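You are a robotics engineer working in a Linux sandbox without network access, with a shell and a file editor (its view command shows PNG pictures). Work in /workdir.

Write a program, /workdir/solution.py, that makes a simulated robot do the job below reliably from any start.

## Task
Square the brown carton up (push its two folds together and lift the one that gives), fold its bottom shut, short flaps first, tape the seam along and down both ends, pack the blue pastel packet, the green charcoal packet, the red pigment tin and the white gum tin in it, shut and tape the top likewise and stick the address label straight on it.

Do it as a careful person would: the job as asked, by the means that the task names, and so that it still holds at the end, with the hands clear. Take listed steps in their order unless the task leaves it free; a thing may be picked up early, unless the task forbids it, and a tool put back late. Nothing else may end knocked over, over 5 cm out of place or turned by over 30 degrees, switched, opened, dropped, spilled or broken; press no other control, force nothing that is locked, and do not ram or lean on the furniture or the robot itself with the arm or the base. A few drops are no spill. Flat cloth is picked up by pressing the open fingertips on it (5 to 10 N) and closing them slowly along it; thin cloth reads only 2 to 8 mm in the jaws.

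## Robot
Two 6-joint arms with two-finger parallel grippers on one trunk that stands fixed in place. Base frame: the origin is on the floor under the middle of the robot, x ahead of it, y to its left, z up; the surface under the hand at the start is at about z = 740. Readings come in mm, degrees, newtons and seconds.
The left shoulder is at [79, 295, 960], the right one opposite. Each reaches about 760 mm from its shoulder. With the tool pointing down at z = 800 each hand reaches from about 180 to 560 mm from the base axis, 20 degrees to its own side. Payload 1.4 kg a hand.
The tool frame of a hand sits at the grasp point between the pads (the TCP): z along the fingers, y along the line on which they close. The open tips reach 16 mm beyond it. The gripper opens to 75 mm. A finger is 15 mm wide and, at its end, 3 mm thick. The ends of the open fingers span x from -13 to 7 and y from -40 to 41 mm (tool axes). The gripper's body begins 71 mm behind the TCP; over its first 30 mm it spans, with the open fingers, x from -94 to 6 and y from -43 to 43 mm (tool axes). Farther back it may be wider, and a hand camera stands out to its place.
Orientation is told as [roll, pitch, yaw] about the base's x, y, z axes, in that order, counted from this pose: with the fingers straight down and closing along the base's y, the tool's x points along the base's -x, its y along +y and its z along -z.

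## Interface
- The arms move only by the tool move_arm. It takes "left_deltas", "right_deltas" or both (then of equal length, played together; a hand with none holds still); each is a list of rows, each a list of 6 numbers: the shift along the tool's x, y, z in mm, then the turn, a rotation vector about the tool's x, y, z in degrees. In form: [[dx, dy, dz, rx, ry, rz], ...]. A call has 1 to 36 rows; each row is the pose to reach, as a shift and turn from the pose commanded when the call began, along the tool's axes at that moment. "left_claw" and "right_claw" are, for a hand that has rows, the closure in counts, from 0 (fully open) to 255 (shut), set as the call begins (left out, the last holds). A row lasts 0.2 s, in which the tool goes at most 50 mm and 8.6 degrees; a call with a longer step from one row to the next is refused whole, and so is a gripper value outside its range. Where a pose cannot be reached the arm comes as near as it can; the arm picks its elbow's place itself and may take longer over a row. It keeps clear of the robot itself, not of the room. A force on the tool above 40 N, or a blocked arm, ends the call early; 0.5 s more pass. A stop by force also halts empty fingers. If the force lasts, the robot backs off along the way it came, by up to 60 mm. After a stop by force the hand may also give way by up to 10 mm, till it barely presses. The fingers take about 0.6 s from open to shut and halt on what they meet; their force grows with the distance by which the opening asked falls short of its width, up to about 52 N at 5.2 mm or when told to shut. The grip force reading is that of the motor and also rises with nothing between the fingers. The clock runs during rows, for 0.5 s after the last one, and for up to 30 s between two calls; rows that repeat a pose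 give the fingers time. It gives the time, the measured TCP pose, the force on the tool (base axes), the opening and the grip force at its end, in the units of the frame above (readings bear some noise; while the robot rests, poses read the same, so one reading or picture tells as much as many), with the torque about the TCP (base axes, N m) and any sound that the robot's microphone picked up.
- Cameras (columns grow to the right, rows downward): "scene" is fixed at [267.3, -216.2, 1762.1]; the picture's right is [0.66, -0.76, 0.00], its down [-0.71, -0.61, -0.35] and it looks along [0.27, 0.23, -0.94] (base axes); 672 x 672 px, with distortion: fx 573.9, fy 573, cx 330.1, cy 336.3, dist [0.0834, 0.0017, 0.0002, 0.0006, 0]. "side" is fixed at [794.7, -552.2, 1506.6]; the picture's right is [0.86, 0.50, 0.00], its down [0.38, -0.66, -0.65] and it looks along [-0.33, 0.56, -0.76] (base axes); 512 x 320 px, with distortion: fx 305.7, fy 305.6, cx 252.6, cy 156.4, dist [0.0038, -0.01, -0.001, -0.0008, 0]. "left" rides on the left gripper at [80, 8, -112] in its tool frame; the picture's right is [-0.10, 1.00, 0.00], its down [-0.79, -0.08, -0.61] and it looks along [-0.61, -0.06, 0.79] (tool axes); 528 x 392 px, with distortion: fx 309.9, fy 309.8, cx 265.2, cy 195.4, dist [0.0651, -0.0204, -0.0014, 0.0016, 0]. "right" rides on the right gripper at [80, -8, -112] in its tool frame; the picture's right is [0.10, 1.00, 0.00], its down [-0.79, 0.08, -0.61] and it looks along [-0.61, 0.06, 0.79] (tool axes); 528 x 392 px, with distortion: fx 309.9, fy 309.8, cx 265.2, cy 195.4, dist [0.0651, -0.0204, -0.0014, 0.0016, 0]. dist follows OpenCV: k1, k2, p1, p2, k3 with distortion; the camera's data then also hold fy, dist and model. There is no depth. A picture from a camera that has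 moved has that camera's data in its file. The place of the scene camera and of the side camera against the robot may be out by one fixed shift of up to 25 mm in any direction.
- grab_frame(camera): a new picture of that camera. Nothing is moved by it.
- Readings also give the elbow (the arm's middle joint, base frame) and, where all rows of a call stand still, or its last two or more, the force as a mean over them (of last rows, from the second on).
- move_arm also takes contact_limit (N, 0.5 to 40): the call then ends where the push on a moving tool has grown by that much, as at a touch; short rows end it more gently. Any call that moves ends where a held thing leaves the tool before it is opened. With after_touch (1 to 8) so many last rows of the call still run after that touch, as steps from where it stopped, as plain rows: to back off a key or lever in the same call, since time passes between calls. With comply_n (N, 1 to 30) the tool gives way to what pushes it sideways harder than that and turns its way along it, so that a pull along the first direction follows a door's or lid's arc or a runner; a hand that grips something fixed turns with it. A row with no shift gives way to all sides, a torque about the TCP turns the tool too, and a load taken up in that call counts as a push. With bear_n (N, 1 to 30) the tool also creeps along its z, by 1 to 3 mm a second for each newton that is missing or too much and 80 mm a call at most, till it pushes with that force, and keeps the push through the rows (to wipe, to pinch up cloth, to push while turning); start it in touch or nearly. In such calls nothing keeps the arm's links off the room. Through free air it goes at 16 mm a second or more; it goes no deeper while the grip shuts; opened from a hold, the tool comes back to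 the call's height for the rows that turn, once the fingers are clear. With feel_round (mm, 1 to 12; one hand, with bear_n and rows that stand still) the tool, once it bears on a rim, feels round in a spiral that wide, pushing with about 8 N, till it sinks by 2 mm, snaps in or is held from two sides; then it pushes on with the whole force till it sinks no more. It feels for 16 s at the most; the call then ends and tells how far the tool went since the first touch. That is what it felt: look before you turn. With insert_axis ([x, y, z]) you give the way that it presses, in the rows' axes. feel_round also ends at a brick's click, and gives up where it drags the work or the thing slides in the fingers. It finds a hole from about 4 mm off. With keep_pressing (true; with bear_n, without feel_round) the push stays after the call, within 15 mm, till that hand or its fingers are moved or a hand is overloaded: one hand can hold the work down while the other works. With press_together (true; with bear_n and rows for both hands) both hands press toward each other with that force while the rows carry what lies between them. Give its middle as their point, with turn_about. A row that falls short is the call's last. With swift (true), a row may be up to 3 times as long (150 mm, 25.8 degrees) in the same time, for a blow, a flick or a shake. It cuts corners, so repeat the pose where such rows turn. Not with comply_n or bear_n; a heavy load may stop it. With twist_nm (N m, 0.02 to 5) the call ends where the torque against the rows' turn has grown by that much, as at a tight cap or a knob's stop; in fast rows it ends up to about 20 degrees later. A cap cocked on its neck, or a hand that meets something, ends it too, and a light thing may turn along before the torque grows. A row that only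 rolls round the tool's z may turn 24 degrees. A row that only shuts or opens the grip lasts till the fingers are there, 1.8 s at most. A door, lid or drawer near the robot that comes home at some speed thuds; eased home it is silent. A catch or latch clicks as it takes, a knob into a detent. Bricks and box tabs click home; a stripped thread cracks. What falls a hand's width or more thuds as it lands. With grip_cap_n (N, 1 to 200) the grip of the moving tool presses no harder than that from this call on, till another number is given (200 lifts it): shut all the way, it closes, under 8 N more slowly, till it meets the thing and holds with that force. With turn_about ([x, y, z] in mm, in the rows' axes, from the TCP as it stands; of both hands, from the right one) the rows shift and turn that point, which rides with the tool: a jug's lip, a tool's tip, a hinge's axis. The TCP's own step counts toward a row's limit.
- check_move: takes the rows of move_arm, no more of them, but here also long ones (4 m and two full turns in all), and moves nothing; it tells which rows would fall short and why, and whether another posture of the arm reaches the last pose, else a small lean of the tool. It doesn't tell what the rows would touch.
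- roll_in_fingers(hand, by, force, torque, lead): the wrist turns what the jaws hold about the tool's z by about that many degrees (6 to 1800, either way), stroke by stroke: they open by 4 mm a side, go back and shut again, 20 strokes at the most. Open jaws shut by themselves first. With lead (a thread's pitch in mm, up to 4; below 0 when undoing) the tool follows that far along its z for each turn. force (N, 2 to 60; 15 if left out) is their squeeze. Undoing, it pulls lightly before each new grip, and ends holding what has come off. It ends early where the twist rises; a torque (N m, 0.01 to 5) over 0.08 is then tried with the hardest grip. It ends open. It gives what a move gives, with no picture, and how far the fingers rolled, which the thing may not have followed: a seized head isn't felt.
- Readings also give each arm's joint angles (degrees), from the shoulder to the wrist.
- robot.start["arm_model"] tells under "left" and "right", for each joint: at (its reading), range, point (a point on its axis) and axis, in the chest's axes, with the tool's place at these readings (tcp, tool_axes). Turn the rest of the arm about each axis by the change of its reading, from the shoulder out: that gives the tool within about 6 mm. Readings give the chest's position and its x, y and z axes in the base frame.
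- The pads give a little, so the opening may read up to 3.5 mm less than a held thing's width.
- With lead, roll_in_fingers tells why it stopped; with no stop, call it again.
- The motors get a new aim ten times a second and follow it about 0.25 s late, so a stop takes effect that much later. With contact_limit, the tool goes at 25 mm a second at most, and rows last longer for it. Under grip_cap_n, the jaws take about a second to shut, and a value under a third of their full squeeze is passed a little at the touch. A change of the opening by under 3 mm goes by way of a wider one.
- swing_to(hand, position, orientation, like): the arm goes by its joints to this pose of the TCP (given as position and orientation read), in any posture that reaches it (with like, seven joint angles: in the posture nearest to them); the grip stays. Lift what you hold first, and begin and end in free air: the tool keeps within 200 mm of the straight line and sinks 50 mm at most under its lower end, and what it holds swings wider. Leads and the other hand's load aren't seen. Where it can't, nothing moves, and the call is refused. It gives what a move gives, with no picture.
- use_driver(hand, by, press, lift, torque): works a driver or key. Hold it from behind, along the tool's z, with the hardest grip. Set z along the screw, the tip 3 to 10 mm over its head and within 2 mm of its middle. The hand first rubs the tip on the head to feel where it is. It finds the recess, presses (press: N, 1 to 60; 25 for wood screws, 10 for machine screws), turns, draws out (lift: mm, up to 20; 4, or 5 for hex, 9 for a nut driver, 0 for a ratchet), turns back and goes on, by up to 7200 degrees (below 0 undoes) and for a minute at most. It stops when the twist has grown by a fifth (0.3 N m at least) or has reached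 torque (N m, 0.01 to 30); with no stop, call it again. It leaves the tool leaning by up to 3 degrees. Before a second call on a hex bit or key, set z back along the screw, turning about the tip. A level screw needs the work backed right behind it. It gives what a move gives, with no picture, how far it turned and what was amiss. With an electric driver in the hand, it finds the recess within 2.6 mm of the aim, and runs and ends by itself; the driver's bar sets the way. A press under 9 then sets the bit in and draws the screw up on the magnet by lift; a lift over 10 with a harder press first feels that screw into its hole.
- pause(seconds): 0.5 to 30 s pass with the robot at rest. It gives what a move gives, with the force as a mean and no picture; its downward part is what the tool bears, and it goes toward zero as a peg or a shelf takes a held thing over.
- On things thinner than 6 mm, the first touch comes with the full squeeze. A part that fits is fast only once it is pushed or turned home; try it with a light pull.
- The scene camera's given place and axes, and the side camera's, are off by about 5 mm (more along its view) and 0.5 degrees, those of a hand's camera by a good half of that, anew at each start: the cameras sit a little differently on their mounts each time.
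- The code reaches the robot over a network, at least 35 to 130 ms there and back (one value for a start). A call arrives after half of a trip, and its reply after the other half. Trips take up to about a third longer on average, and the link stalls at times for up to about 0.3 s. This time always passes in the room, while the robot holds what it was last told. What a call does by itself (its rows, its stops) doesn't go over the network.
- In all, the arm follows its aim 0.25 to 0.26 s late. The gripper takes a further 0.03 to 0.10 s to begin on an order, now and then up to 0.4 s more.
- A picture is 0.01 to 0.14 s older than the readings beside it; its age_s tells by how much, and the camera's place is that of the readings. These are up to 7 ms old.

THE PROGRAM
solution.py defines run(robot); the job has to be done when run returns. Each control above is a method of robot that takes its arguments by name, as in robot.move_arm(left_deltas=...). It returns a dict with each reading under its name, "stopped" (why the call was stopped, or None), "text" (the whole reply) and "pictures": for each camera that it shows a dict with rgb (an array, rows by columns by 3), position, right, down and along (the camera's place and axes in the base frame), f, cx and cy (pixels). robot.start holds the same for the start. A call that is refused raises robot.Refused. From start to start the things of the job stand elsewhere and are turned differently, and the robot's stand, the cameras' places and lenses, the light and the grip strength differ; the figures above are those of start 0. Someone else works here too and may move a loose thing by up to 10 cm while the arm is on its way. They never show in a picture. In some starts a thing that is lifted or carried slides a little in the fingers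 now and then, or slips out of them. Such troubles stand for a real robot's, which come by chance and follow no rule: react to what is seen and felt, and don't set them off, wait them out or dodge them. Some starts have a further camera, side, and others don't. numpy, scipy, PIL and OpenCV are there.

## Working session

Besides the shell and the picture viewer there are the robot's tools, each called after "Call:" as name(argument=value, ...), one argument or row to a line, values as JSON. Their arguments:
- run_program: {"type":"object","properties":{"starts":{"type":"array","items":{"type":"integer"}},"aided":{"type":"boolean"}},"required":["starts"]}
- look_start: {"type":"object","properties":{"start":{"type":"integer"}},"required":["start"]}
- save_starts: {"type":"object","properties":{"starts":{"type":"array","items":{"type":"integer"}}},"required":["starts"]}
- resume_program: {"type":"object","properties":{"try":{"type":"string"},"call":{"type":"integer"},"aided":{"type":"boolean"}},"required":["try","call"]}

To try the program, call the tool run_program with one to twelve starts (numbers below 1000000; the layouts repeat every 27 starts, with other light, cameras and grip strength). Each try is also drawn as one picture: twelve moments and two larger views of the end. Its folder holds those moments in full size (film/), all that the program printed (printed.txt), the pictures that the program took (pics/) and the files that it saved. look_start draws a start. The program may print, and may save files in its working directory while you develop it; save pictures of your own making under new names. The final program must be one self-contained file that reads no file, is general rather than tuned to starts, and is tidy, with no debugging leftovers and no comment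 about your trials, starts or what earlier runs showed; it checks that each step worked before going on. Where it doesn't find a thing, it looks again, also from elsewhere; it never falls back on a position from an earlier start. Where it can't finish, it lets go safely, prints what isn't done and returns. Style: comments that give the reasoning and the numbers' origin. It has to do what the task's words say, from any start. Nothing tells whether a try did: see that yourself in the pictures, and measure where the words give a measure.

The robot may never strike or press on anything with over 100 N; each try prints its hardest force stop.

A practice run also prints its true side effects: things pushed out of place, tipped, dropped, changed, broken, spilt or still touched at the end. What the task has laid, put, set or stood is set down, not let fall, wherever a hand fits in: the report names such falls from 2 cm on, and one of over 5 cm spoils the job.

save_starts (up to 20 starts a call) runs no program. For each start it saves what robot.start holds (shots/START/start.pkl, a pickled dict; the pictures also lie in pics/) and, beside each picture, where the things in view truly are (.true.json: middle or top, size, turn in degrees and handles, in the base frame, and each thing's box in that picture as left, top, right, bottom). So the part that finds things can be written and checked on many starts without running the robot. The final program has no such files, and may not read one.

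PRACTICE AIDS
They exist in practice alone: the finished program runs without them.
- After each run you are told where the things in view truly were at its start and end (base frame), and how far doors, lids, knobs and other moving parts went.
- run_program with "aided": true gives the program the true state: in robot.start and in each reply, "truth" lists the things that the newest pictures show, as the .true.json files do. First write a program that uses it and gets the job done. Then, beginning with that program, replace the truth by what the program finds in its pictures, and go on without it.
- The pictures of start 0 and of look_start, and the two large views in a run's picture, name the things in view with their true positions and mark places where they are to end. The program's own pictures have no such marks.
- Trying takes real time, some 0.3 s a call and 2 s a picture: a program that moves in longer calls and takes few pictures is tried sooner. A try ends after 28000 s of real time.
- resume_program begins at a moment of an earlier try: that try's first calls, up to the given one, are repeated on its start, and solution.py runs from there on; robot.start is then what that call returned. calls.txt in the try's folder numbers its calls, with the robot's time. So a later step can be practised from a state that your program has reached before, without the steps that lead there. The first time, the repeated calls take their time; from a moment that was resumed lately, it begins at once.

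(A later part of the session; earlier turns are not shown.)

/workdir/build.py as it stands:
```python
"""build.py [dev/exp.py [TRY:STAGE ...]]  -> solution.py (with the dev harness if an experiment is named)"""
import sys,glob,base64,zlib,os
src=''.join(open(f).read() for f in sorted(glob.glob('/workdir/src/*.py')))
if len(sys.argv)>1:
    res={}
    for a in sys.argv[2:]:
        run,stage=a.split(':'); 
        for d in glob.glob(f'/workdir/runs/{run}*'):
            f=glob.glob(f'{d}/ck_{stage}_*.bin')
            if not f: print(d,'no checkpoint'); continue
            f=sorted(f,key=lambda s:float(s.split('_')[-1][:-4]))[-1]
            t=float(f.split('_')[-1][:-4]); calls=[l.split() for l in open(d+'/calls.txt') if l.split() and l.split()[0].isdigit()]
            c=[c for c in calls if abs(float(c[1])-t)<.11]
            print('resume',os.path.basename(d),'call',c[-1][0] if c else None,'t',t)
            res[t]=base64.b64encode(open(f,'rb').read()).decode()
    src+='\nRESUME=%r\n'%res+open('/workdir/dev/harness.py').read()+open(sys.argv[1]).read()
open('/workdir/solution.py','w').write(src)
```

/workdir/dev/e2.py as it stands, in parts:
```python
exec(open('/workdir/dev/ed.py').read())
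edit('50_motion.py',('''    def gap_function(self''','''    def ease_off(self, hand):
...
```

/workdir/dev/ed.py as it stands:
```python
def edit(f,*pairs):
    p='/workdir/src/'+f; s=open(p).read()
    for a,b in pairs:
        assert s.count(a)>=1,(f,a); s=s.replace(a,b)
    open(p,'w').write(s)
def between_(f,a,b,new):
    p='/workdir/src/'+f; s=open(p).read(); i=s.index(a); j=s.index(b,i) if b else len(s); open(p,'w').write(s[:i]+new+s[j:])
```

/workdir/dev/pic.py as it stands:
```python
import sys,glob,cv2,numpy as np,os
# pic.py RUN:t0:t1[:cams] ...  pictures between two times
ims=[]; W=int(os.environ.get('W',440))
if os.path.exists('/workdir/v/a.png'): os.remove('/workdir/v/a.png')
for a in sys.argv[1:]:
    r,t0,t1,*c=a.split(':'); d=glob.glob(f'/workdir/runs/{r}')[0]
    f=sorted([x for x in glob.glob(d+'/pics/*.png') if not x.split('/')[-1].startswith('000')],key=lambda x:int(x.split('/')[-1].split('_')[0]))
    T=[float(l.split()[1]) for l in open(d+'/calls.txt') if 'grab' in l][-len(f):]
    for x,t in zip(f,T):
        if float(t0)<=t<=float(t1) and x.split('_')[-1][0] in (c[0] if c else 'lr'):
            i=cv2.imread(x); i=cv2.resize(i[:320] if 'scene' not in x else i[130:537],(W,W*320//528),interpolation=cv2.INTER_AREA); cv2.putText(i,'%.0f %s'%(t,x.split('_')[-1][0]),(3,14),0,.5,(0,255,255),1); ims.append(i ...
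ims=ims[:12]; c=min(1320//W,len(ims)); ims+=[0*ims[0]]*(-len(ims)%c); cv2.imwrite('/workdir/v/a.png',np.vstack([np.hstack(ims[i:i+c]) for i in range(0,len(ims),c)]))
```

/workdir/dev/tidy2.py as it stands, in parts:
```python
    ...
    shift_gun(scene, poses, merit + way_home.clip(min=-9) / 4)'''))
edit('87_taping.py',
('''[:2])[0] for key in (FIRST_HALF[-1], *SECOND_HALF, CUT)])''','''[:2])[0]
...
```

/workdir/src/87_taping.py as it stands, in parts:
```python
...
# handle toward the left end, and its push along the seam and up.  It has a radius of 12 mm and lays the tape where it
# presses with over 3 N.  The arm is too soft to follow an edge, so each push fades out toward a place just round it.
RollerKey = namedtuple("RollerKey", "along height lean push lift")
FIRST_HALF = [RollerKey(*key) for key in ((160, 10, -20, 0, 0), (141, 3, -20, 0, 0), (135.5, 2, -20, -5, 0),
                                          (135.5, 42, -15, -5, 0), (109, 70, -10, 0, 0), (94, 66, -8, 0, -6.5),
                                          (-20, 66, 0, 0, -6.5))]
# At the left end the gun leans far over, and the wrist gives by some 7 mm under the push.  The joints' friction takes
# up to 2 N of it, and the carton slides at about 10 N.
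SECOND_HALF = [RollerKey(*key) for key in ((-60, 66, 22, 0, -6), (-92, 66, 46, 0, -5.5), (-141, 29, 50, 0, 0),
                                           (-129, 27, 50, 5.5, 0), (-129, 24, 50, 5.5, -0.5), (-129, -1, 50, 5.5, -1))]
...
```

View /workdir/v/b.png

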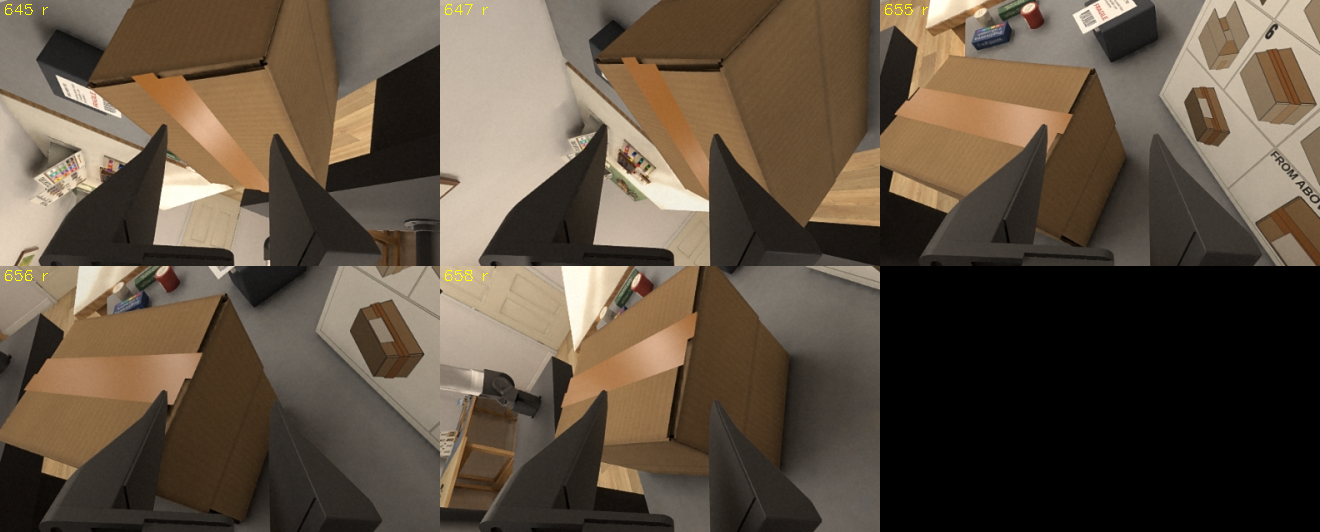

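View /workdir/v/a.png

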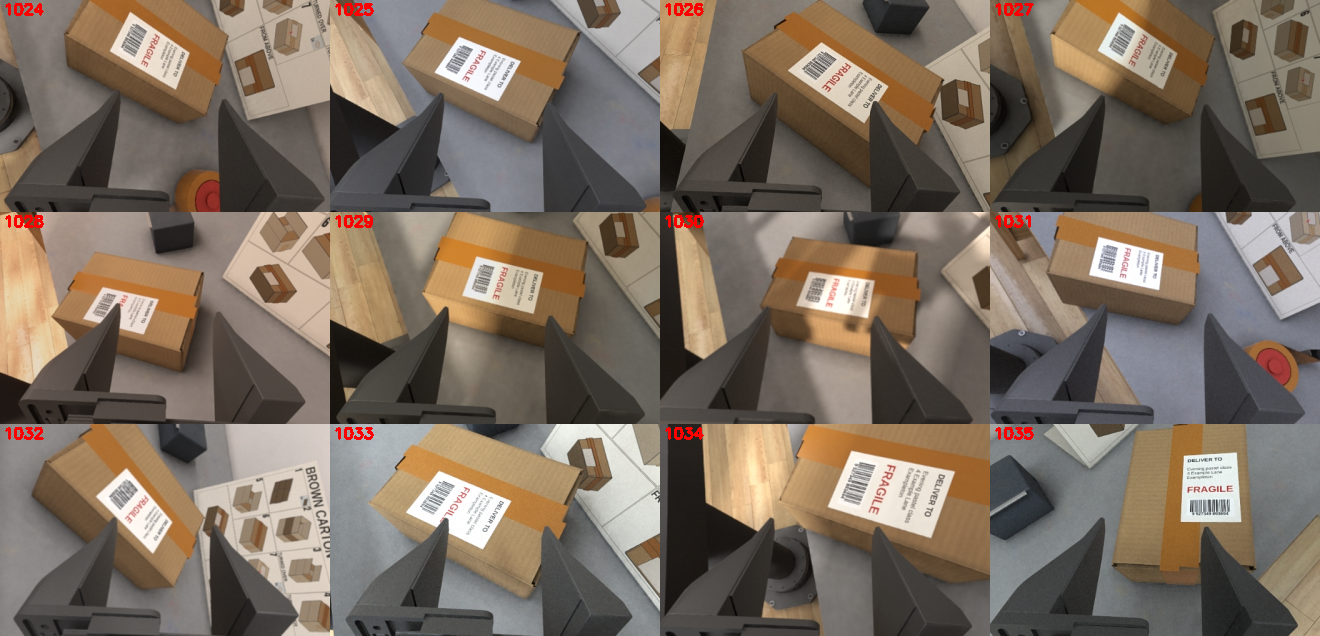

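```bash
cd /workdir; W=330 python dev/pic.py 096_start1035:760:900:l; cp v/a.png v/b.png; W=330 python dev/pic.py 096_start1033:30:130:l
```

```text
(no output)
```

View /workdir/v/b.png

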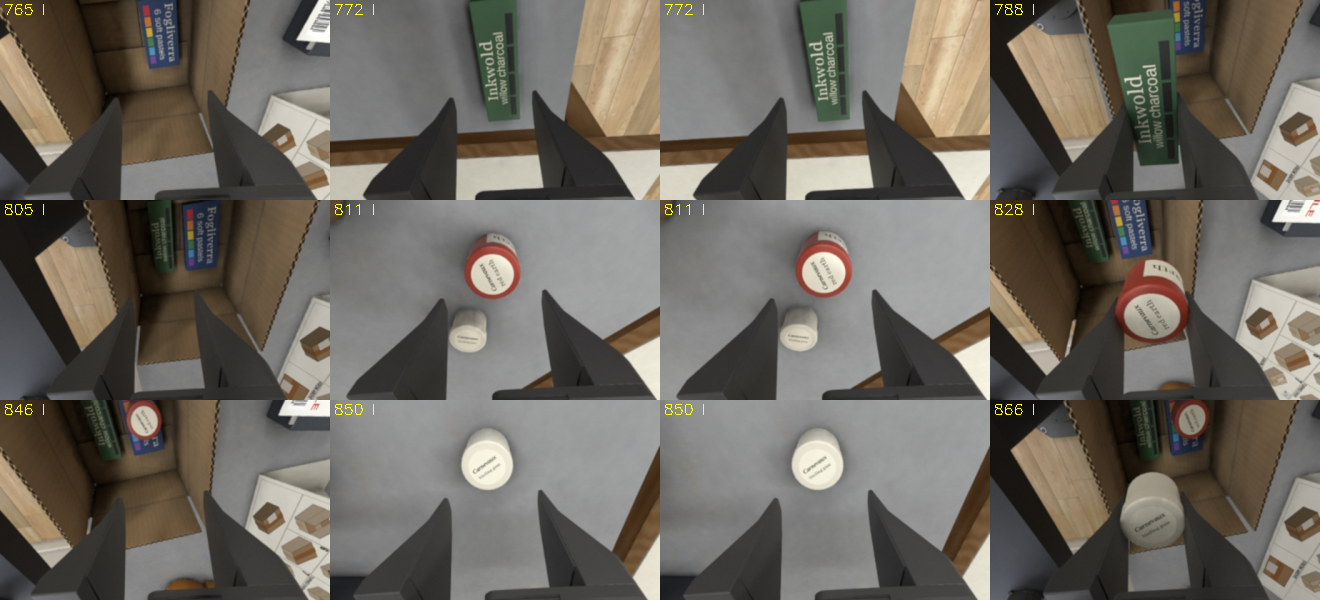

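View /workdir/v/a.png

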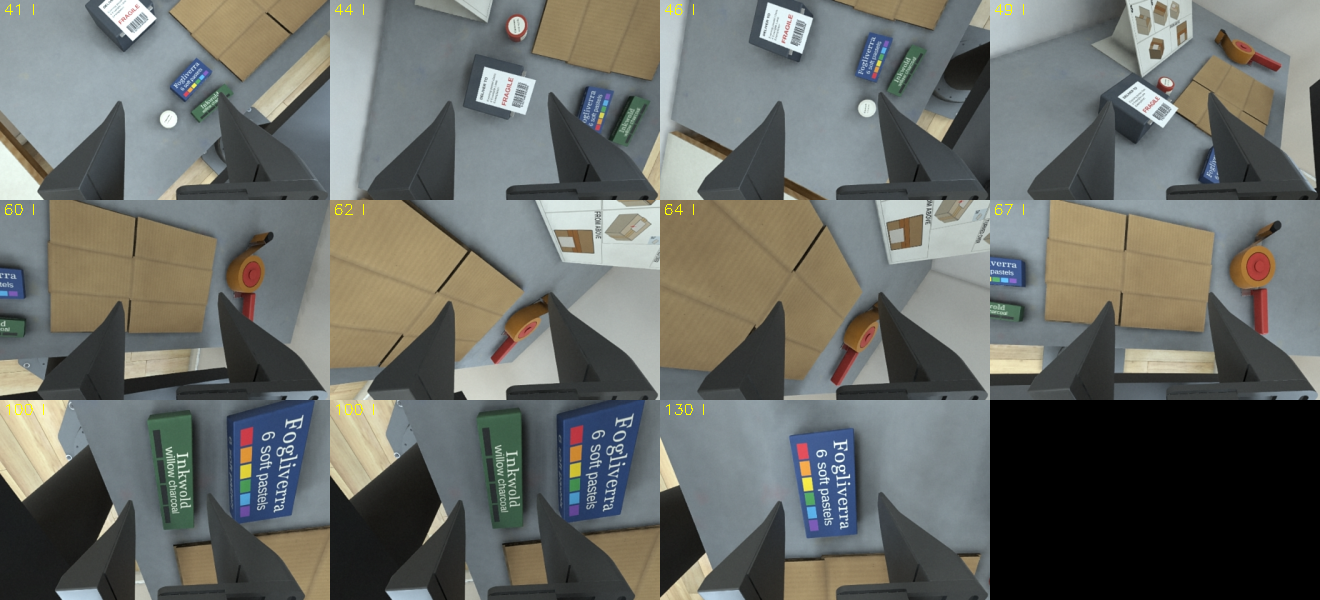

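```bash
cd /workdir; W=330 python dev/pic.py 096_start1033:140:240:lr; sed -n 80,112p runs/096_start1033/calls.txt | tr '\n' ';'
```

```text
80 164.7 s move_arm;81 165.8 s move_arm;82 168.6 s move_arm;83 170.0 s move_arm;84 172.2 s move_arm;85 176.8 s move_arm;86 178.3 s move_arm;87 179.3 s move_arm;88 180.3 s move_arm;89 181.4 s move_arm;90 182.7 s move_arm;91 184.3 s pause;92 185.9 s pause;93 186.9 s move_arm;94 188.3 s move_arm;95 189.6 s move_arm;96 192.1 s move_arm;97 193.8 s move_arm;98 194.6 s swing_to;99 195.8 s move_arm;100 196.8 s swing_to;101 199.0 s move_arm;102 199.1 s grab_frame;103 202.4 s move_arm;104 202.6 s grab_frame;105 202.7 s grab_frame;106 204.1 s move_arm;107 205.3 s move_arm;108 206.4 s move_arm;109 209.2 s move_arm;110 210.6 s move_arm;111 214.9 s move_arm;112 215.7 s move_arm;
```

View /workdir/v/a.png

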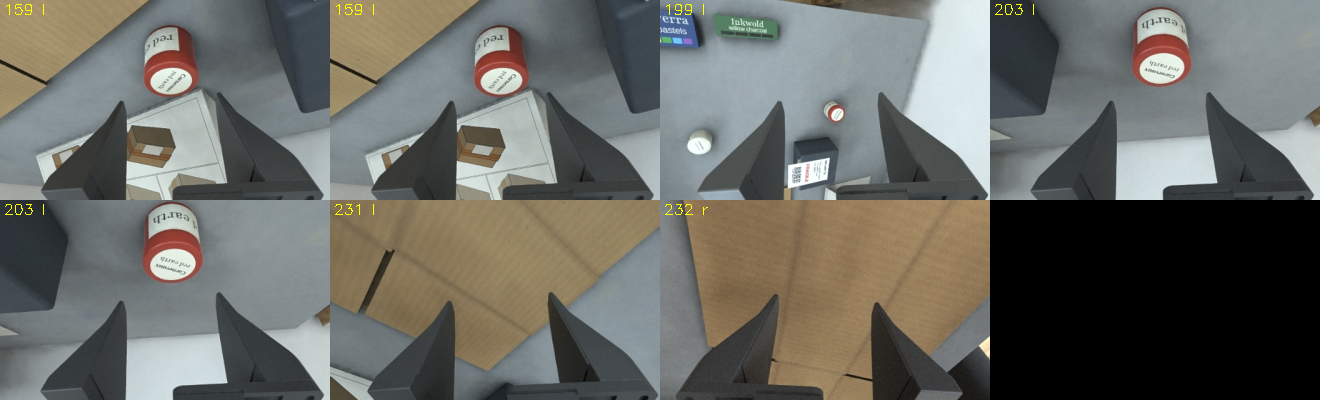

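```bash
cd /workdir; python - <<'E'
exec(open('/workdir/dev/ed.py').read())
edit('87_taping.py',
('''# presses with over 3 N.  The arm is too soft to follow an edge, so each push fades out toward a place just round it.
''','''# presses with over 3 N; the joints' friction takes up to 2 N of a push, and the held carton slides at about 10 N.
# The arm is too soft to follow an edge, so each push fades out toward a place just round it.
'''),
('''# At the left end the gun leans far over, and the wrist gives by some 7 mm under the push.  The joints' friction takes
# up to 2 N of it, and the carton slides at about 10 N.
''','''# At the left end the gun leans far over, and the wrist gives by some 7 mm under the push.
'''),
('(135.5, 2, -20, -5, 0)','(135.5, 2, -20, -6, 0)'),('(135.5, 42, -15, -5, 0)','(135.5, 42, -15, -6, 0)'))
E
python build.py; awk 'length>120' solution.py; diff solution.py dev/final_c.py; python -c "import ast;ast.parse(open('solution.py').read())"; cp solution.py dev/final_d.py
```

```text
2372,2373c2372
< # presses with over 3 N; the joints' friction takes up to 2 N of a push, and the held carton slides at about 10 N.
< # The arm is too soft to follow an edge, so each push fades out toward a place just round it.
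---
> # presses with over 3 N.  The arm is too soft to follow an edge, so each push fades out toward a place just round it.
2375,2376c2374,2375
< FIRST_HALF = [RollerKey(*key) for key in ((160, 10, -20, 0, 0), (141, 3, -20, 0, 0), (135.5, 2, -20, -6, 0),
<                                           (135.5, 42, -15, -6, 0), (109, 70, -10, 0, 0), (94, 66, -8, 0, -6.5),
---
> FIRST_HALF = [RollerKey(*key) for key in ((160, 10, -20, 0, 0), (141, 3, -20, 0, 0), (135.5, 2, -20, -5, 0),
>                                           (135.5, 42, -15, -5, 0), (109, 70, -10, 0, 0), (94, 66, -8, 0, -6.5),
2378c2377,2378
< # At the left end the gun leans far over, and the wrist gives by some 7 mm under the push.
---
> # At the left end the gun leans far over, and the wrist gives by some 7 mm under the push.  The joints' friction takes
> # up to 2 N of it, and the carton slides at about 10 N.
```

Call:
run_program(
  starts=[1036,1037,1038,1039,1040,1041,1042,1043,1044,1045,1046,1047],
)

```text
start 1036: the program ran to its end; ended at 1401 s after 747 calls; force stops 0; side effects: none; picture: runs/097_start1036/film.png
truly, at the start (base frame, mm): blue pastel packet middle [386.0, 170.0, 752.0], turned 48.0 degrees; brown carton inside top [432.0, -135.0, 828.0], turned -106.0 degrees; green charcoal packet middle [497.0, 222.0, 751.0], turned 118.0 degrees; red pigment tin middle [610.0, 267.0, 761.0], turned -156.0 degrees; white gum tin middle [293.0, 43.0, 758.0], turned -49.0 degrees; address label middle [682.0, 83.0, 815.0], turned -105.0 degrees; brown carton left bottom flap middle [398.0, -89.0, 749.0], turned to 0.0 degrees (shut 90.0, open 0.0); brown carton front bottom flap middle [384.0, -122.0, 742.0], turned to 0.0 degrees (shut 90.0, open 0.0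); brown carton back bottom flap middle [337.0, -285.0, 752.0], turned to 0.0 degrees (shut 90.0, open 0.0); brown carton left wall middle [484.0, -114.0, 749.0], turned to 2.0 degrees (shut 90.0, open 0.0); brown carton right bottom flap middle [331.0, -320.0, 745.0], turned to -0.0 degrees (shut 90.0, open 0.0); brown carton back wall middle [428.0, -311.0, 752.0], turned to 178.0 degrees (shut 90.0, open 0.0); brown carton right wall middle [418.0, -345.0, 745.0], turned to 2.0 degrees (shut 90.0, open 0.0); brown carton left top flap middle [571.0, -139.0, 749.0], turned to 0.0 degrees (shut 90.0, open 0.0); brown carton front top flap middle [565.0, -174.0, 742.0], turned to 0.0 degrees (shut 90.0, open 0.0); green half stick middle [467.0, 859.0, 752.0], turned -88.0 degrees
truly, at the end (base frame, mm): brown carton middle [523.0, -48.0, 792.0], turned -41.0 degrees; brown carton inside top [465.0, -113.0, 748.0], turned -41.0 degrees; green charcoal packet middle [454.0, -145.0, 758.0], turned 142.0 degrees; red pigment tin middle [485.0, -85.0, 792.0], turned 165.0 degrees; white gum tin middle [438.0, -132.0, 787.0], turned -90.0 degrees; address label middle [447.0, -140.0, 845.0], turned -130.0 degrees; red tape gun middle [475.0, -538.0, 769.0], turned 9.0 degrees
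truly, parts that move: brown carton left bottom flap turns from 90 (shut) to 0 (open) degrees: 0 at the start, 0 to 164.3 on the way, 89.7 at the end; brown carton front bottom flap turns from 90 (shut) to 0 (open) degrees: 0 at the start, -3.7 to 90.5 on the way, 90 at the end; brown carton back bottom flap turns from 90 (shut) to 0 (open) degrees: 0 at the start, -22.1 to 90.5 on the way, 90 at the end; brown carton left wall turns from 90 (shut) to 0 (open) degrees: 2 at the start, 2 to 135 on the way, 87.8 at the end; brown carton right bottom flap turns from 90 (shut) to 0 (open) degrees: -0 at the start, -0 to 165 on the way, 89.7 at the end; brown carton back wall turns from 90 (shut) to 0 (open) degrees: 178 at the start, 45 to 178 on the way, 92.2 at the end; brown carton right wall turns from 90 (shut) to 0 (open) degrees: 2 at the start, 2 to 135 on the way, 87.8 at the end; brown carton left top flap turns from 90 (shut) to 0 (open) degrees: 0 at the start, 0 to 160.1 on the way, 96.6 at the end
a flap sprang back; trying again

start 1037: the program ran to its end; ended at 1252 s after 650 calls; force stops 0; side effects: none; picture: runs/097_start1037/film.png
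truly, at the start (base frame, mm): brown carton middle [470.0, -51.0, 742.0], turned -75.0 degrees; blue pastel packet middle [494.0, 321.0, 752.0], turned -180.0 degrees; brown carton inside top [427.0, -63.0, 828.0], turned -75.0 degrees; green charcoal packet middle [387.0, 198.0, 751.0], turned -89.0 degrees; red pigment tin middle [471.0, 215.0, 761.0], turned -36.0 degrees; white gum tin middle [574.0, 146.0, 758.0], turned -13.0 degrees; address label middle [675.0, 204.0, 815.0], turned -114.0 degrees; brown carton left bottom flap middle [374.0, -40.0, 749.0], turned to 0.0 degrees (shut 90.0, open 0.0); brown carton front bottom flap middle [379.0, -75.0, 742.0], turned to 0.0 degrees (shut 90.0, open 0.0); brown carton back bottom flap middle [423.0, -239.0, 752.0], turned to 0.0 degrees (shut 90.0, open 0.0); brown carton left wall middle [460.0, -17.0, 749.0], turned to 2.0 degrees (shut 90.0, open 0.0); brown carton right bottom flap middle [436.0, -272.0, 745.0], turned to -0.0 degrees (shut 90.0, open 0.0); brown carton back wall middle [514.0, -215.0, 752.0], turned to 178.0 degrees (shut 90.0, open 0.0); brown carton right wall middle [523.0, -249.0, 745.0], turned to 2.0 degrees (shut 90.0, open 0.0); brown carton left top flap middle [547.0, 6.0, 749.0], turned to 0.0 degrees (shut 90.0, open 0.0); brown carton front top flap middle [560.0, -27.0, 742.0], turned to 0.0 degrees (shut 90.0, open 0.0)
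truly, at the end (base frame, mm): brown carton middle [542.0, 1.0, 792.0], turned -44.0 degrees; blue pastel packet middle [514.0, -50.0, 758.0], turned 138.0 degrees; brown carton inside top [481.0, -61.0, 748.0], turned -44.0 degrees; green charcoal packet middle [463.0, -91.0, 758.0], turned 135.0 degrees; red pigment tin middle [504.0, -37.0, 790.0], turned -80.0 degrees; white gum tin middle [462.0, -89.0, 787.0], turned -55.0 degrees; address label middle [449.0, -92.0, 845.0], turned -136.0 degrees; red tape gun middle [522.0, -492.0, 769.0], turned 10.0 degrees
truly, parts that move: brown carton left bottom flap turns from 90 (shut) to 0 (open) degrees: 0 at the start, 0 to 161.8 on the way, 89.7 at the end; brown carton front bottom flap turns from 90 (shut) to 0 (open) degrees: 0 at the start, -8.2 to 90.5 on the way, 90 at the end; brown carton back bottom flap turns from 90 (shut) to 0 (open) degrees: 0 at the start, -23.1 to 90.6 on the way, 90 at the end; brown carton left wall turns from 90 (shut) to 0 (open) degrees: 2 at the start, 2 to 135 on the way, 87.8 at the end; brown carton right bottom flap turns from 90 (shut) to 0 (open) degrees: -0 at the start, -0 to 171.4 on the way, 89.7 at the end; brown carton back wall turns from 90 (shut) to 0 (open) degrees: 178 at the start, 45 to 178 on the way, 92.2 at the end; brown carton right wall turns from 90 (shut) to 0 (open) degrees: 2 at the start, 2 to 135 on the way, 87.8 at the end; brown carton left top flap turns from 90 (shut) to 0 (open) degrees: 0 at the start, 0 to 161.6 on the way, 97.5 at the end

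start 1038: the program ran to its end; ended at 1448 s after 766 calls; force stops 0; side effects: none; picture: runs/097_start1038/film.png
truly, at the start (base frame, mm): brown carton middle [408.0, -218.0, 742.0], turned -54.0 degrees; blue pastel packet middle [438.0, 13.0, 752.0], turned -91.0 degrees; brown carton inside top [372.0, -245.0, 828.0], turned -54.0 degrees; green charcoal packet middle [331.0, 89.0, 751.0], turned -118.0 degrees; red pigment tin middle [497.0, 161.0, 761.0], turned -65.0 degrees; white gum tin middle [524.0, -9.0, 758.0], turned -179.0 degrees; address label middle [652.0, 63.0, 815.0], turned -72.0 degrees; brown carton left bottom flap middle [314.0, -243.0, 749.0], turned to 0.0 degrees (shut 90.0, open 0.0); brown carton front bottom flap middle [332.0, -274.0, 742.0], turned to 0.0 degrees (shut 90.0, open 0.0); brown carton left wall middle [387.0, -190.0, 749.0], turned to 2.0 degrees (shut 90.0, open 0.0); brown carton back bottom flap middle [433.0, -411.0, 752.0], turned to 0.0 degrees (shut 90.0, open 0.0); brown carton left top flap middle [459.0, -137.0, 749.0], turned to 0.0 degrees (shut 90.0, open 0.0); brown carton back wall middle [508.0, -355.0, 752.0], turned to 178.0 degrees (shut 90.0, open 0.0); brown carton front top flap middle [483.0, -163.0, 742.0], turned to 0.0 degrees (shut 90.0, open 0.0); brown carton back top flap middle [584.0, -300.0, 752.0], turned to 0.0 degrees (shut 90.0, open 0.0); brown carton right top flap middle [601.0, -330.0, 745.0], turned to -0.0 degrees (shut 90.0, open 0.0)
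truly, at the end (base frame, mm): brown carton middle [474.0, -173.0, 792.0], turned -39.0 degrees; blue pastel packet middle [451.0, -230.0, 758.0], turned -37.0 degrees; brown carton inside top [420.0, -240.0, 748.0], turned -39.0 degrees; green charcoal packet middle [413.0, -273.0, 758.0], turned 141.0 degrees; red pigment tin middle [442.0, -216.0, 790.0], turned -102.0 degrees; address label middle [399.0, -271.0, 845.0], turned -129.0 degrees; brown carton back top flap middle [398.0, -279.0, 843.0], turned to 90.0 degrees (shut 90.0, open 0.0); brown carton back wall middle [371.0, -312.0, 792.0], turned to 92.3 degrees (shut 90.0, open 0.0); red tape gun middle [480.0, -594.0, 769.0], turned 10.0 degrees; brown carton left top flap middle [362.0, -192.0, 835.0], turned to 96.0 degrees (shut 90.0, open 0.0); brown carton right wall middle [517.0, -319.0, 792.0], turned to 87.7 degrees (shut 90.0, open 0.0); brown carton front top flap middle [447.0, -207.0, 843.0], turned to 90.1 degrees (shut 90.0, open 0.0); brown carton back bottom flap middle [398.0, -279.0, 742.0], turned to 90.0 degrees (shut 90.0, open 0.0)
truly, parts that move: brown carton left bottom flap turns from 90 (shut) to 0 (open) degrees: 0 at the start, 0 to 156.2 on the way, 89.7 at the end; brown carton front bottom flap turns from 90 (shut) to 0 (open) degrees: 0 at the start, -7.7 to 90.4 on the way, 90 at the end; brown carton left wall turns from 90 (shut) to 0 (open) degrees: 2 at the start, 2 to 135 on the way, 87.7 at the end; brown carton back bottom flap turns from 90 (shut) to 0 (open) degrees: 0 at the start, -29.7 to 90.5 on the way, 90 at the end; brown carton left top flap turns from 90 (shut) to 0 (open) degrees: 0 at the start, 0 to 159.2 on the way, 96 at the end; brown carton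 back wall turns from 90 (shut) to 0 (open) degrees: 178 at the start, 45 to 178 on the way, 92.3 at the end; brown carton front top flap turns from 90 (shut) to 0 (open) degrees: 0 at the start, -4.5 to 90.4 on the way, 90.1 at the end; brown carton back top flap turns from 90 (shut) to 0 (open) degrees: 0 at the start, -7 to 90.5 on the way, 90 at the end
the carton sprang back; trying again
the carton was no longer in its place; trying again

start 1039: the program ran to its end; ended at 1466 s after 721 calls; force stops 1, the hardest at 40 N; side effects: none; picture: runs/097_start1039/film.png
truly, at the start (base frame, mm): brown carton middle [323.0, -86.0, 742.0], turned -71.0 degrees; blue pastel packet middle [396.0, 153.0, 752.0], turned -160.0 degrees; brown carton inside top [281.0, -100.0, 828.0], turned -71.0 degrees; green charcoal packet middle [377.0, 330.0, 751.0], turned -97.0 degrees; red pigment tin middle [561.0, -10.0, 761.0], turned 127.0 degrees; white gum tin middle [498.0, 286.0, 758.0], turned 101.0 degrees; address label middle [610.0, 165.0, 815.0], turned -53.0 degrees; brown carton left wall middle [311.0, -53.0, 749.0], turned to 2.0 degrees (shut 90.0, open 0.0); brown carton left bottom flap middle [226.0, -82.0, 749.0], turned to 0.0 degrees (shut 90.0, open 0.0); brown carton front bottom flap middle [234.0, -117.0, 742.0], turned to 0.0 degrees (shut 90.0, open 0.0); brown carton left top flap middle [396.0, -23.0, 749.0], turned to 0.0 degrees (shut 90.0, open 0.0); brown carton front top flap middle [411.0, -55.0, 742.0], turned to 0.0 degrees (shut 90.0, open 0.0); brown carton back wall middle [379.0, -246.0, 752.0], turned to 178.0 degrees (shut 90.0, open 0.0); brown carton back bottom flap middle [290.0, -277.0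, 752.0], turned to 0.0 degrees (shut 90.0, open 0.0); brown carton back top flap middle [467.0, -215.0, 752.0], turned to 0.0 degrees (shut 90.0, open 0.0); brown carton right wall middle [390.0, -279.0, 745.0], turned to 2.0 degrees (shut 90.0, open 0.0)
truly, at the end (base frame, mm): brown carton middle [542.0, -189.0, 792.0], turned -69.0 degrees; blue pastel packet middle [503.0, -223.0, 758.0], turned 113.0 degrees; brown carton inside top [461.0, -220.0, 748.0], turned -69.0 degrees; red pigment tin middle [494.0, -204.0, 790.0], turned 57.0 degrees; white gum tin middle [428.0, -236.0, 785.0], turned 32.0 degrees; address label middle [418.0, -237.0, 845.0], turned -161.0 degrees; red tape gun middle [423.0, -485.0, 769.0], turned 10.0 degrees; brown carton right top flap middle [489.0, -296.0, 839.0], turned to 90.0 degrees (shut 90.0, open 0.0); brown carton back top flap middle [422.0, -240.0, 843.0], turned to 90.2 degrees (shut 90.0, open 0.0); brown carton back wall middle [382.0, -255.0, 792.0], turned to 91.8 degrees (shut 90.0, open 0.0); brown carton right wall middle [505.0, -336.0, 792.0], turned to 88.2 degrees (shut 90.0, open 0.0)
truly, parts that move: brown carton left wall turns from 90 (shut) to 0 (open) degrees: 2 at the start, 2 to 135 on the way, 88.2 at the end; brown carton left bottom flap turns from 90 (shut) to 0 (open) degrees: 0 at the start, 0 to 163.9 on the way, 93.9 at the end; brown carton front bottom flap turns from 90 (shut) to 0 (open) degrees: 0 at the start, -3.9 to 90.5 on the way, 90 at the end; brown carton left top flap turns from 90 (shut) to 0 (open) degrees: 0 at the start, 0 to 172 on the way, 103.5 at the end; brown carton front top flap turns from 90 (shut) to 0 (open) degrees: 0 at the start, -8.2 to 90.6 on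 the way, 90.2 at the end; brown carton back wall turns from 90 (shut) to 0 (open) degrees: 178 at the start, 45 to 178 on the way, 91.8 at the end; brown carton back bottom flap turns from 90 (shut) to 0 (open) degrees: 0 at the start, -22.5 to 90.5 on the way, 90 at the end; brown carton back top flap turns from 90 (shut) to 0 (open) degrees: 0 at the start, -7.5 to 90.4 on the way, 90.2 at the end
a move was stopped: stopped in row 7 (left hand): the force on the tool passed its limit at 40 N (the readings are from after the stop); the commanded pose is now the measured one; trying again

start 1040: the program ran to its end; ended at 1393 s after 725 calls; force stops 0; side effects: none; picture: runs/097_start1040/film.png
truly, at the start (base frame, mm): brown carton middle [493.0, -124.0, 742.0], turned -90.0 degrees; blue pastel packet middle [410.0, 220.0, 752.0], turned 149.0 degrees; brown carton inside top [448.0, -124.0, 828.0], turned -90.0 degrees; green charcoal packet middle [308.0, 154.0, 751.0], turned 74.0 degrees; red pigment tin middle [573.0, 207.0, 761.0], turned 168.0 degrees; white gum tin middle [539.0, 49.0, 758.0], turned -38.0 degrees; address label middle [620.0, 105.0, 815.0], turned -90.0 degrees; brown carton front bottom flap middle [399.0, -124.0, 742.0], turned to 0.0 degrees (shut 90.0, open 0.0); brown carton back bottom flap middle [400.0, -294.0, 752.0], turned to 0.0 degrees (shut 90.0, open 0.0); brown carton left bottom flap middle [403.0, -89.0, 749.0], turned to 0.0 degrees (shut 90.0, open 0.0); brown carton right bottom flap middle [404.0, -329.0, 745.0], turned to -0.0 degrees (shut 90.0, open 0.0); brown carton back wall middle [494.0, -294.0, 752.0], turned to 178.0 degrees (shut 90.0, open 0.0); brown carton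 left wall middle [493.0, -89.0, 749.0], turned to 2.0 degrees (shut 90.0, open 0.0); brown carton front top flap middle [587.0, -123.0, 742.0], turned to 0.0 degrees (shut 90.0, open 0.0); brown carton left top flap middle [583.0, -88.0, 749.0], turned to 0.0 degrees (shut 90.0, open 0.0); brown carton back top flap middle [588.0, -293.0, 752.0], turned to 0.0 degrees (shut 90.0, open 0.0)
truly, at the end (base frame, mm): brown carton middle [538.0, -99.0, 792.0], turned -40.0 degrees; blue pastel packet middle [517.0, -148.0, 758.0], turned 142.0 degrees; brown carton inside top [482.0, -166.0, 748.0], turned -40.0 degrees; green charcoal packet middle [481.0, -203.0, 757.0], turned -39.0 degrees; red pigment tin middle [506.0, -140.0, 790.0], turned 128.0 degrees; white gum tin middle [464.0, -193.0, 785.0], turned -77.0 degrees; address label middle [462.0, -195.0, 845.0], turned -129.0 degrees; red tape gun middle [472.0, -538.0, 769.0], turned 10.0 degrees
truly, parts that move: brown carton front bottom flap turns from 90 (shut) to 0 (open) degrees: 0 at the start, -6.8 to 90.5 on the way, 90 at the end; brown carton back bottom flap turns from 90 (shut) to 0 (open) degrees: 0 at the start, -21.6 to 90.5 on the way, 90 at the end; brown carton left bottom flap turns from 90 (shut) to 0 (open) degrees: 0 at the start, 0 to 167.1 on the way, 94.1 at the end; brown carton right bottom flap turns from 90 (shut) to 0 (open) degrees: -0 at the start, -0 to 163.6 on the way, 89.7 at the end; brown carton back wall turns from 90 (shut) to 0 (open) degrees: 178 at the start, 45 to 178 on the way, 91.9 at the end; brown carton left wall turns from 90 (shut) to 0 (open) degrees: 2 at the start, 2 to 135 on the way, 88.1 at the end; brown carton front top flap turns from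 90 (shut) to 0 (open) degrees: 0 at the start, -5.8 to 90.4 on the way, 90.1 at the end; brown carton left top flap turns from 90 (shut) to 0 (open) degrees: 0 at the start, 0 to 166.5 on the way, 100.3 at the end

start 1041: the program ran to its end; ended at 1303 s after 661 calls; force stops 0; side effects: none; picture: runs/097_start1041/film.png
truly, at the start (base frame, mm): brown carton middle [503.0, -73.0, 742.0], turned -83.0 degrees; blue pastel packet middle [523.0, 331.0, 752.0], turned 20.0 degrees; brown carton inside top [459.0, -78.0, 828.0], turned -83.0 degrees; green charcoal packet middle [421.0, 214.0, 751.0], turned -87.0 degrees; red pigment tin middle [560.0, 113.0, 761.0], turned 32.0 degrees; white gum tin middle [489.0, 229.0, 758.0], turned 30.0 degrees; address label middle [680.0, 152.0, 815.0], turned -95.0 degrees; brown carton front bottom flap middle [410.0, -84.0, 742.0], turned to 0.0 degrees (shut 90.0, open 0.0); brown carton left bottom flap middle [410.0, -49.0, 749.0], turned to 0.0 degrees (shut 90.0, open 0.0); brown carton back bottom flap middle [430.0, -253.0, 752.0], turned to 0.0 degrees (shut 90.0, open 0.0); brown carton right bottom flap middle [438.0, -287.0, 745.0], turned to -0.0 degrees (shut 90.0, open 0.0); brown carton left wall middle [499.0, -38.0, 749.0], turned to 2.0 degrees (shut 90.0, open 0.0); brown carton back wall middle [523.0, -242.0, 752.0], turned to 178.0 degrees (shut 90.0, open 0.0); brown carton right wall middle [527.0, -277.0, 745.0], turned to 2.0 degrees (shut 90.0, open 0.0); brown carton left top flap middle [588.0, -28.0, 749.0], turned to 0.0 degrees (shut 90.0, open 0.0); brown carton front top flap middle [596.0, -62.0, 742.0], turned to 0.0 degrees (shut 90.0, open 0.0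)
truly, at the end (base frame, mm): blue pastel packet middle [525.0, -82.0, 758.0], turned -40.0 degrees; brown carton inside top [487.0, -101.0, 748.0], turned -42.0 degrees; green charcoal packet middle [480.0, -137.0, 758.0], turned 141.0 degrees; red pigment tin middle [513.0, -80.0, 790.0], turned -11.0 degrees; white gum tin middle [469.0, -129.0, 787.0], turned -13.0 degrees; address label middle [464.0, -128.0, 845.0], turned -131.0 degrees; red tape gun middle [528.0, -485.0, 769.0], turned 10.0 degrees
truly, parts that move: brown carton front bottom flap turns from 90 (shut) to 0 (open) degrees: 0 at the start, -4.4 to 90.4 on the way, 90 at the end; brown carton left bottom flap turns from 90 (shut) to 0 (open) degrees: 0 at the start, 0 to 162.4 on the way, 89.7 at the end; brown carton back bottom flap turns from 90 (shut) to 0 (open) degrees: 0 at the start, -21.7 to 90.5 on the way, 90 at the end; brown carton right bottom flap turns from 90 (shut) to 0 (open) degrees: -0 at the start, -0 to 165.4 on the way, 89.7 at the end; brown carton left wall turns from 90 (shut) to 0 (open) degrees: 2 at the start, 2 to 135 on the way, 87.7 at the end; brown carton back wall turns from 90 (shut) to 0 (open) degrees: 178 at the start, 45 to 178 on the way, 92.3 at the end; brown carton right wall turns from 90 (shut) to 0 (open) degrees: 2 at the start, 2 to 135 on the way, 87.7 at the end; brown carton left top flap turns from 90 (shut) to 0 (open) degrees: 0 at the start, 0 to 163.4 on the way, 98.5 at the end

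start 1042: the program ran to its end; ended at 1273 s after 672 calls; force stops 0; side effects: none; picture: runs/097_start1042/film.png
truly, at the start (base frame, mm): brown carton middle [455.0, -15.0, 742.0], turned -90.0 degrees; blue pastel packet middle [415.0, 195.0, 752.0], turned -87.0 degrees; brown carton inside top [410.0, -15.0, 828.0], turned -90.0 degrees; green charcoal packet middle [352.0, 282.0, 751.0], turned -3.0 degrees; red pigment tin middle [295.0, 161.0, 761.0], turned 75.0 degrees; white gum tin middle [539.0, 209.0, 758.0], turned 145.0 degrees; address label middle [620.0, 205.0, 815.0], turned -90.0 degrees; brown carton front bottom flap middle [361.0, -15.0, 742.0], turned to 0.0 degrees (shut 90.0, open 0.0); brown carton left bottom flap middle [365.0, 20.0, 749.0], turned to 0.0 degrees (shut 90.0, open 0.0); brown carton back bottom flap middle [361.0, -185.0, 752.0], turned to 0.0 degrees (shut 90.0, open 0.0); brown carton right bottom flap middle [365.0, -220.0, 745.0], turned to -0.0 degrees (shut 90.0, open 0.0); brown carton left wall middle [455.0, 20.0, 749.0], turned to 2.0 degrees (shut 90.0, open 0.0); brown carton back wall middle [455.0, -185.0, 752.0], turned to 178.0 degrees (shut 90.0, open 0.0); brown carton right wall middle [455.0, -220.0, 745.0], turned to 2.0 degrees (shut 90.0, open 0.0); label feeder middle [646.0, 205.0, 777.0], turned -90.0 degrees; brown carton left top flap middle [545.0, 20.0, 749.0], turned to 0.0 degrees (shut 90.0, open 0.0)
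truly, at the end (base frame, mm): brown carton middle [536.0, 0.0, 792.0], turned -44.0 degrees; blue pastel packet middle [509.0, -50.0, 758.0], turned -41.0 degrees; brown carton inside top [476.0, -63.0, 748.0], turned -44.0 degrees; red pigment tin middle [495.0, -40.0, 790.0], turned 32.0 degrees; white gum tin middle [451.0, -88.0, 787.0], turned 97.0 degrees; address label middle [451.0, -92.0, 845.0], turned -133.0 degrees; red tape gun middle [480.0, -436.0, 769.0], turned 10.0 degrees
truly, parts that move: brown carton front bottom flap turns from 90 (shut) to 0 (open) degrees: 0 at the start, -6.9 to 90.5 on the way, 90 at the end; brown carton left bottom flap turns from 90 (shut) to 0 (open) degrees: 0 at the start, 0 to 162.9 on the way, 89.7 at the end; brown carton back bottom flap turns from 90 (shut) to 0 (open) degrees: 0 at the start, -30.5 to 90.5 on the way, 90 at the end; brown carton right bottom flap turns from 90 (shut) to 0 (open) degrees: -0 at the start, -0 to 165 on the way, 89.7 at the end; brown carton left wall turns from 90 (shut) to 0 (open) degrees: 2 at the start, 2 to 135 on the way, 87.8 at the end; brown carton back wall turns from 90 (shut) to 0 (open) degrees: 178 at the start, 45 to 178 on the way, 92.2 at the end; brown carton right wall turns from 90 (shut) to 0 (open) degrees: 2 at the start, 2 to 135 on the way, 87.8 at the end; brown carton left top flap turns from 90 (shut) to 0 (open) degrees: 0 at the start, 0 to 159.7 on the way, 96.3 at the end
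the white tin was no longer in its place; trying again

start 1043: the program ran to its end; ended at 1508 s after 758 calls; force stops 1, the hardest at 40 N; side effects: none; picture: runs/097_start1043/film.png
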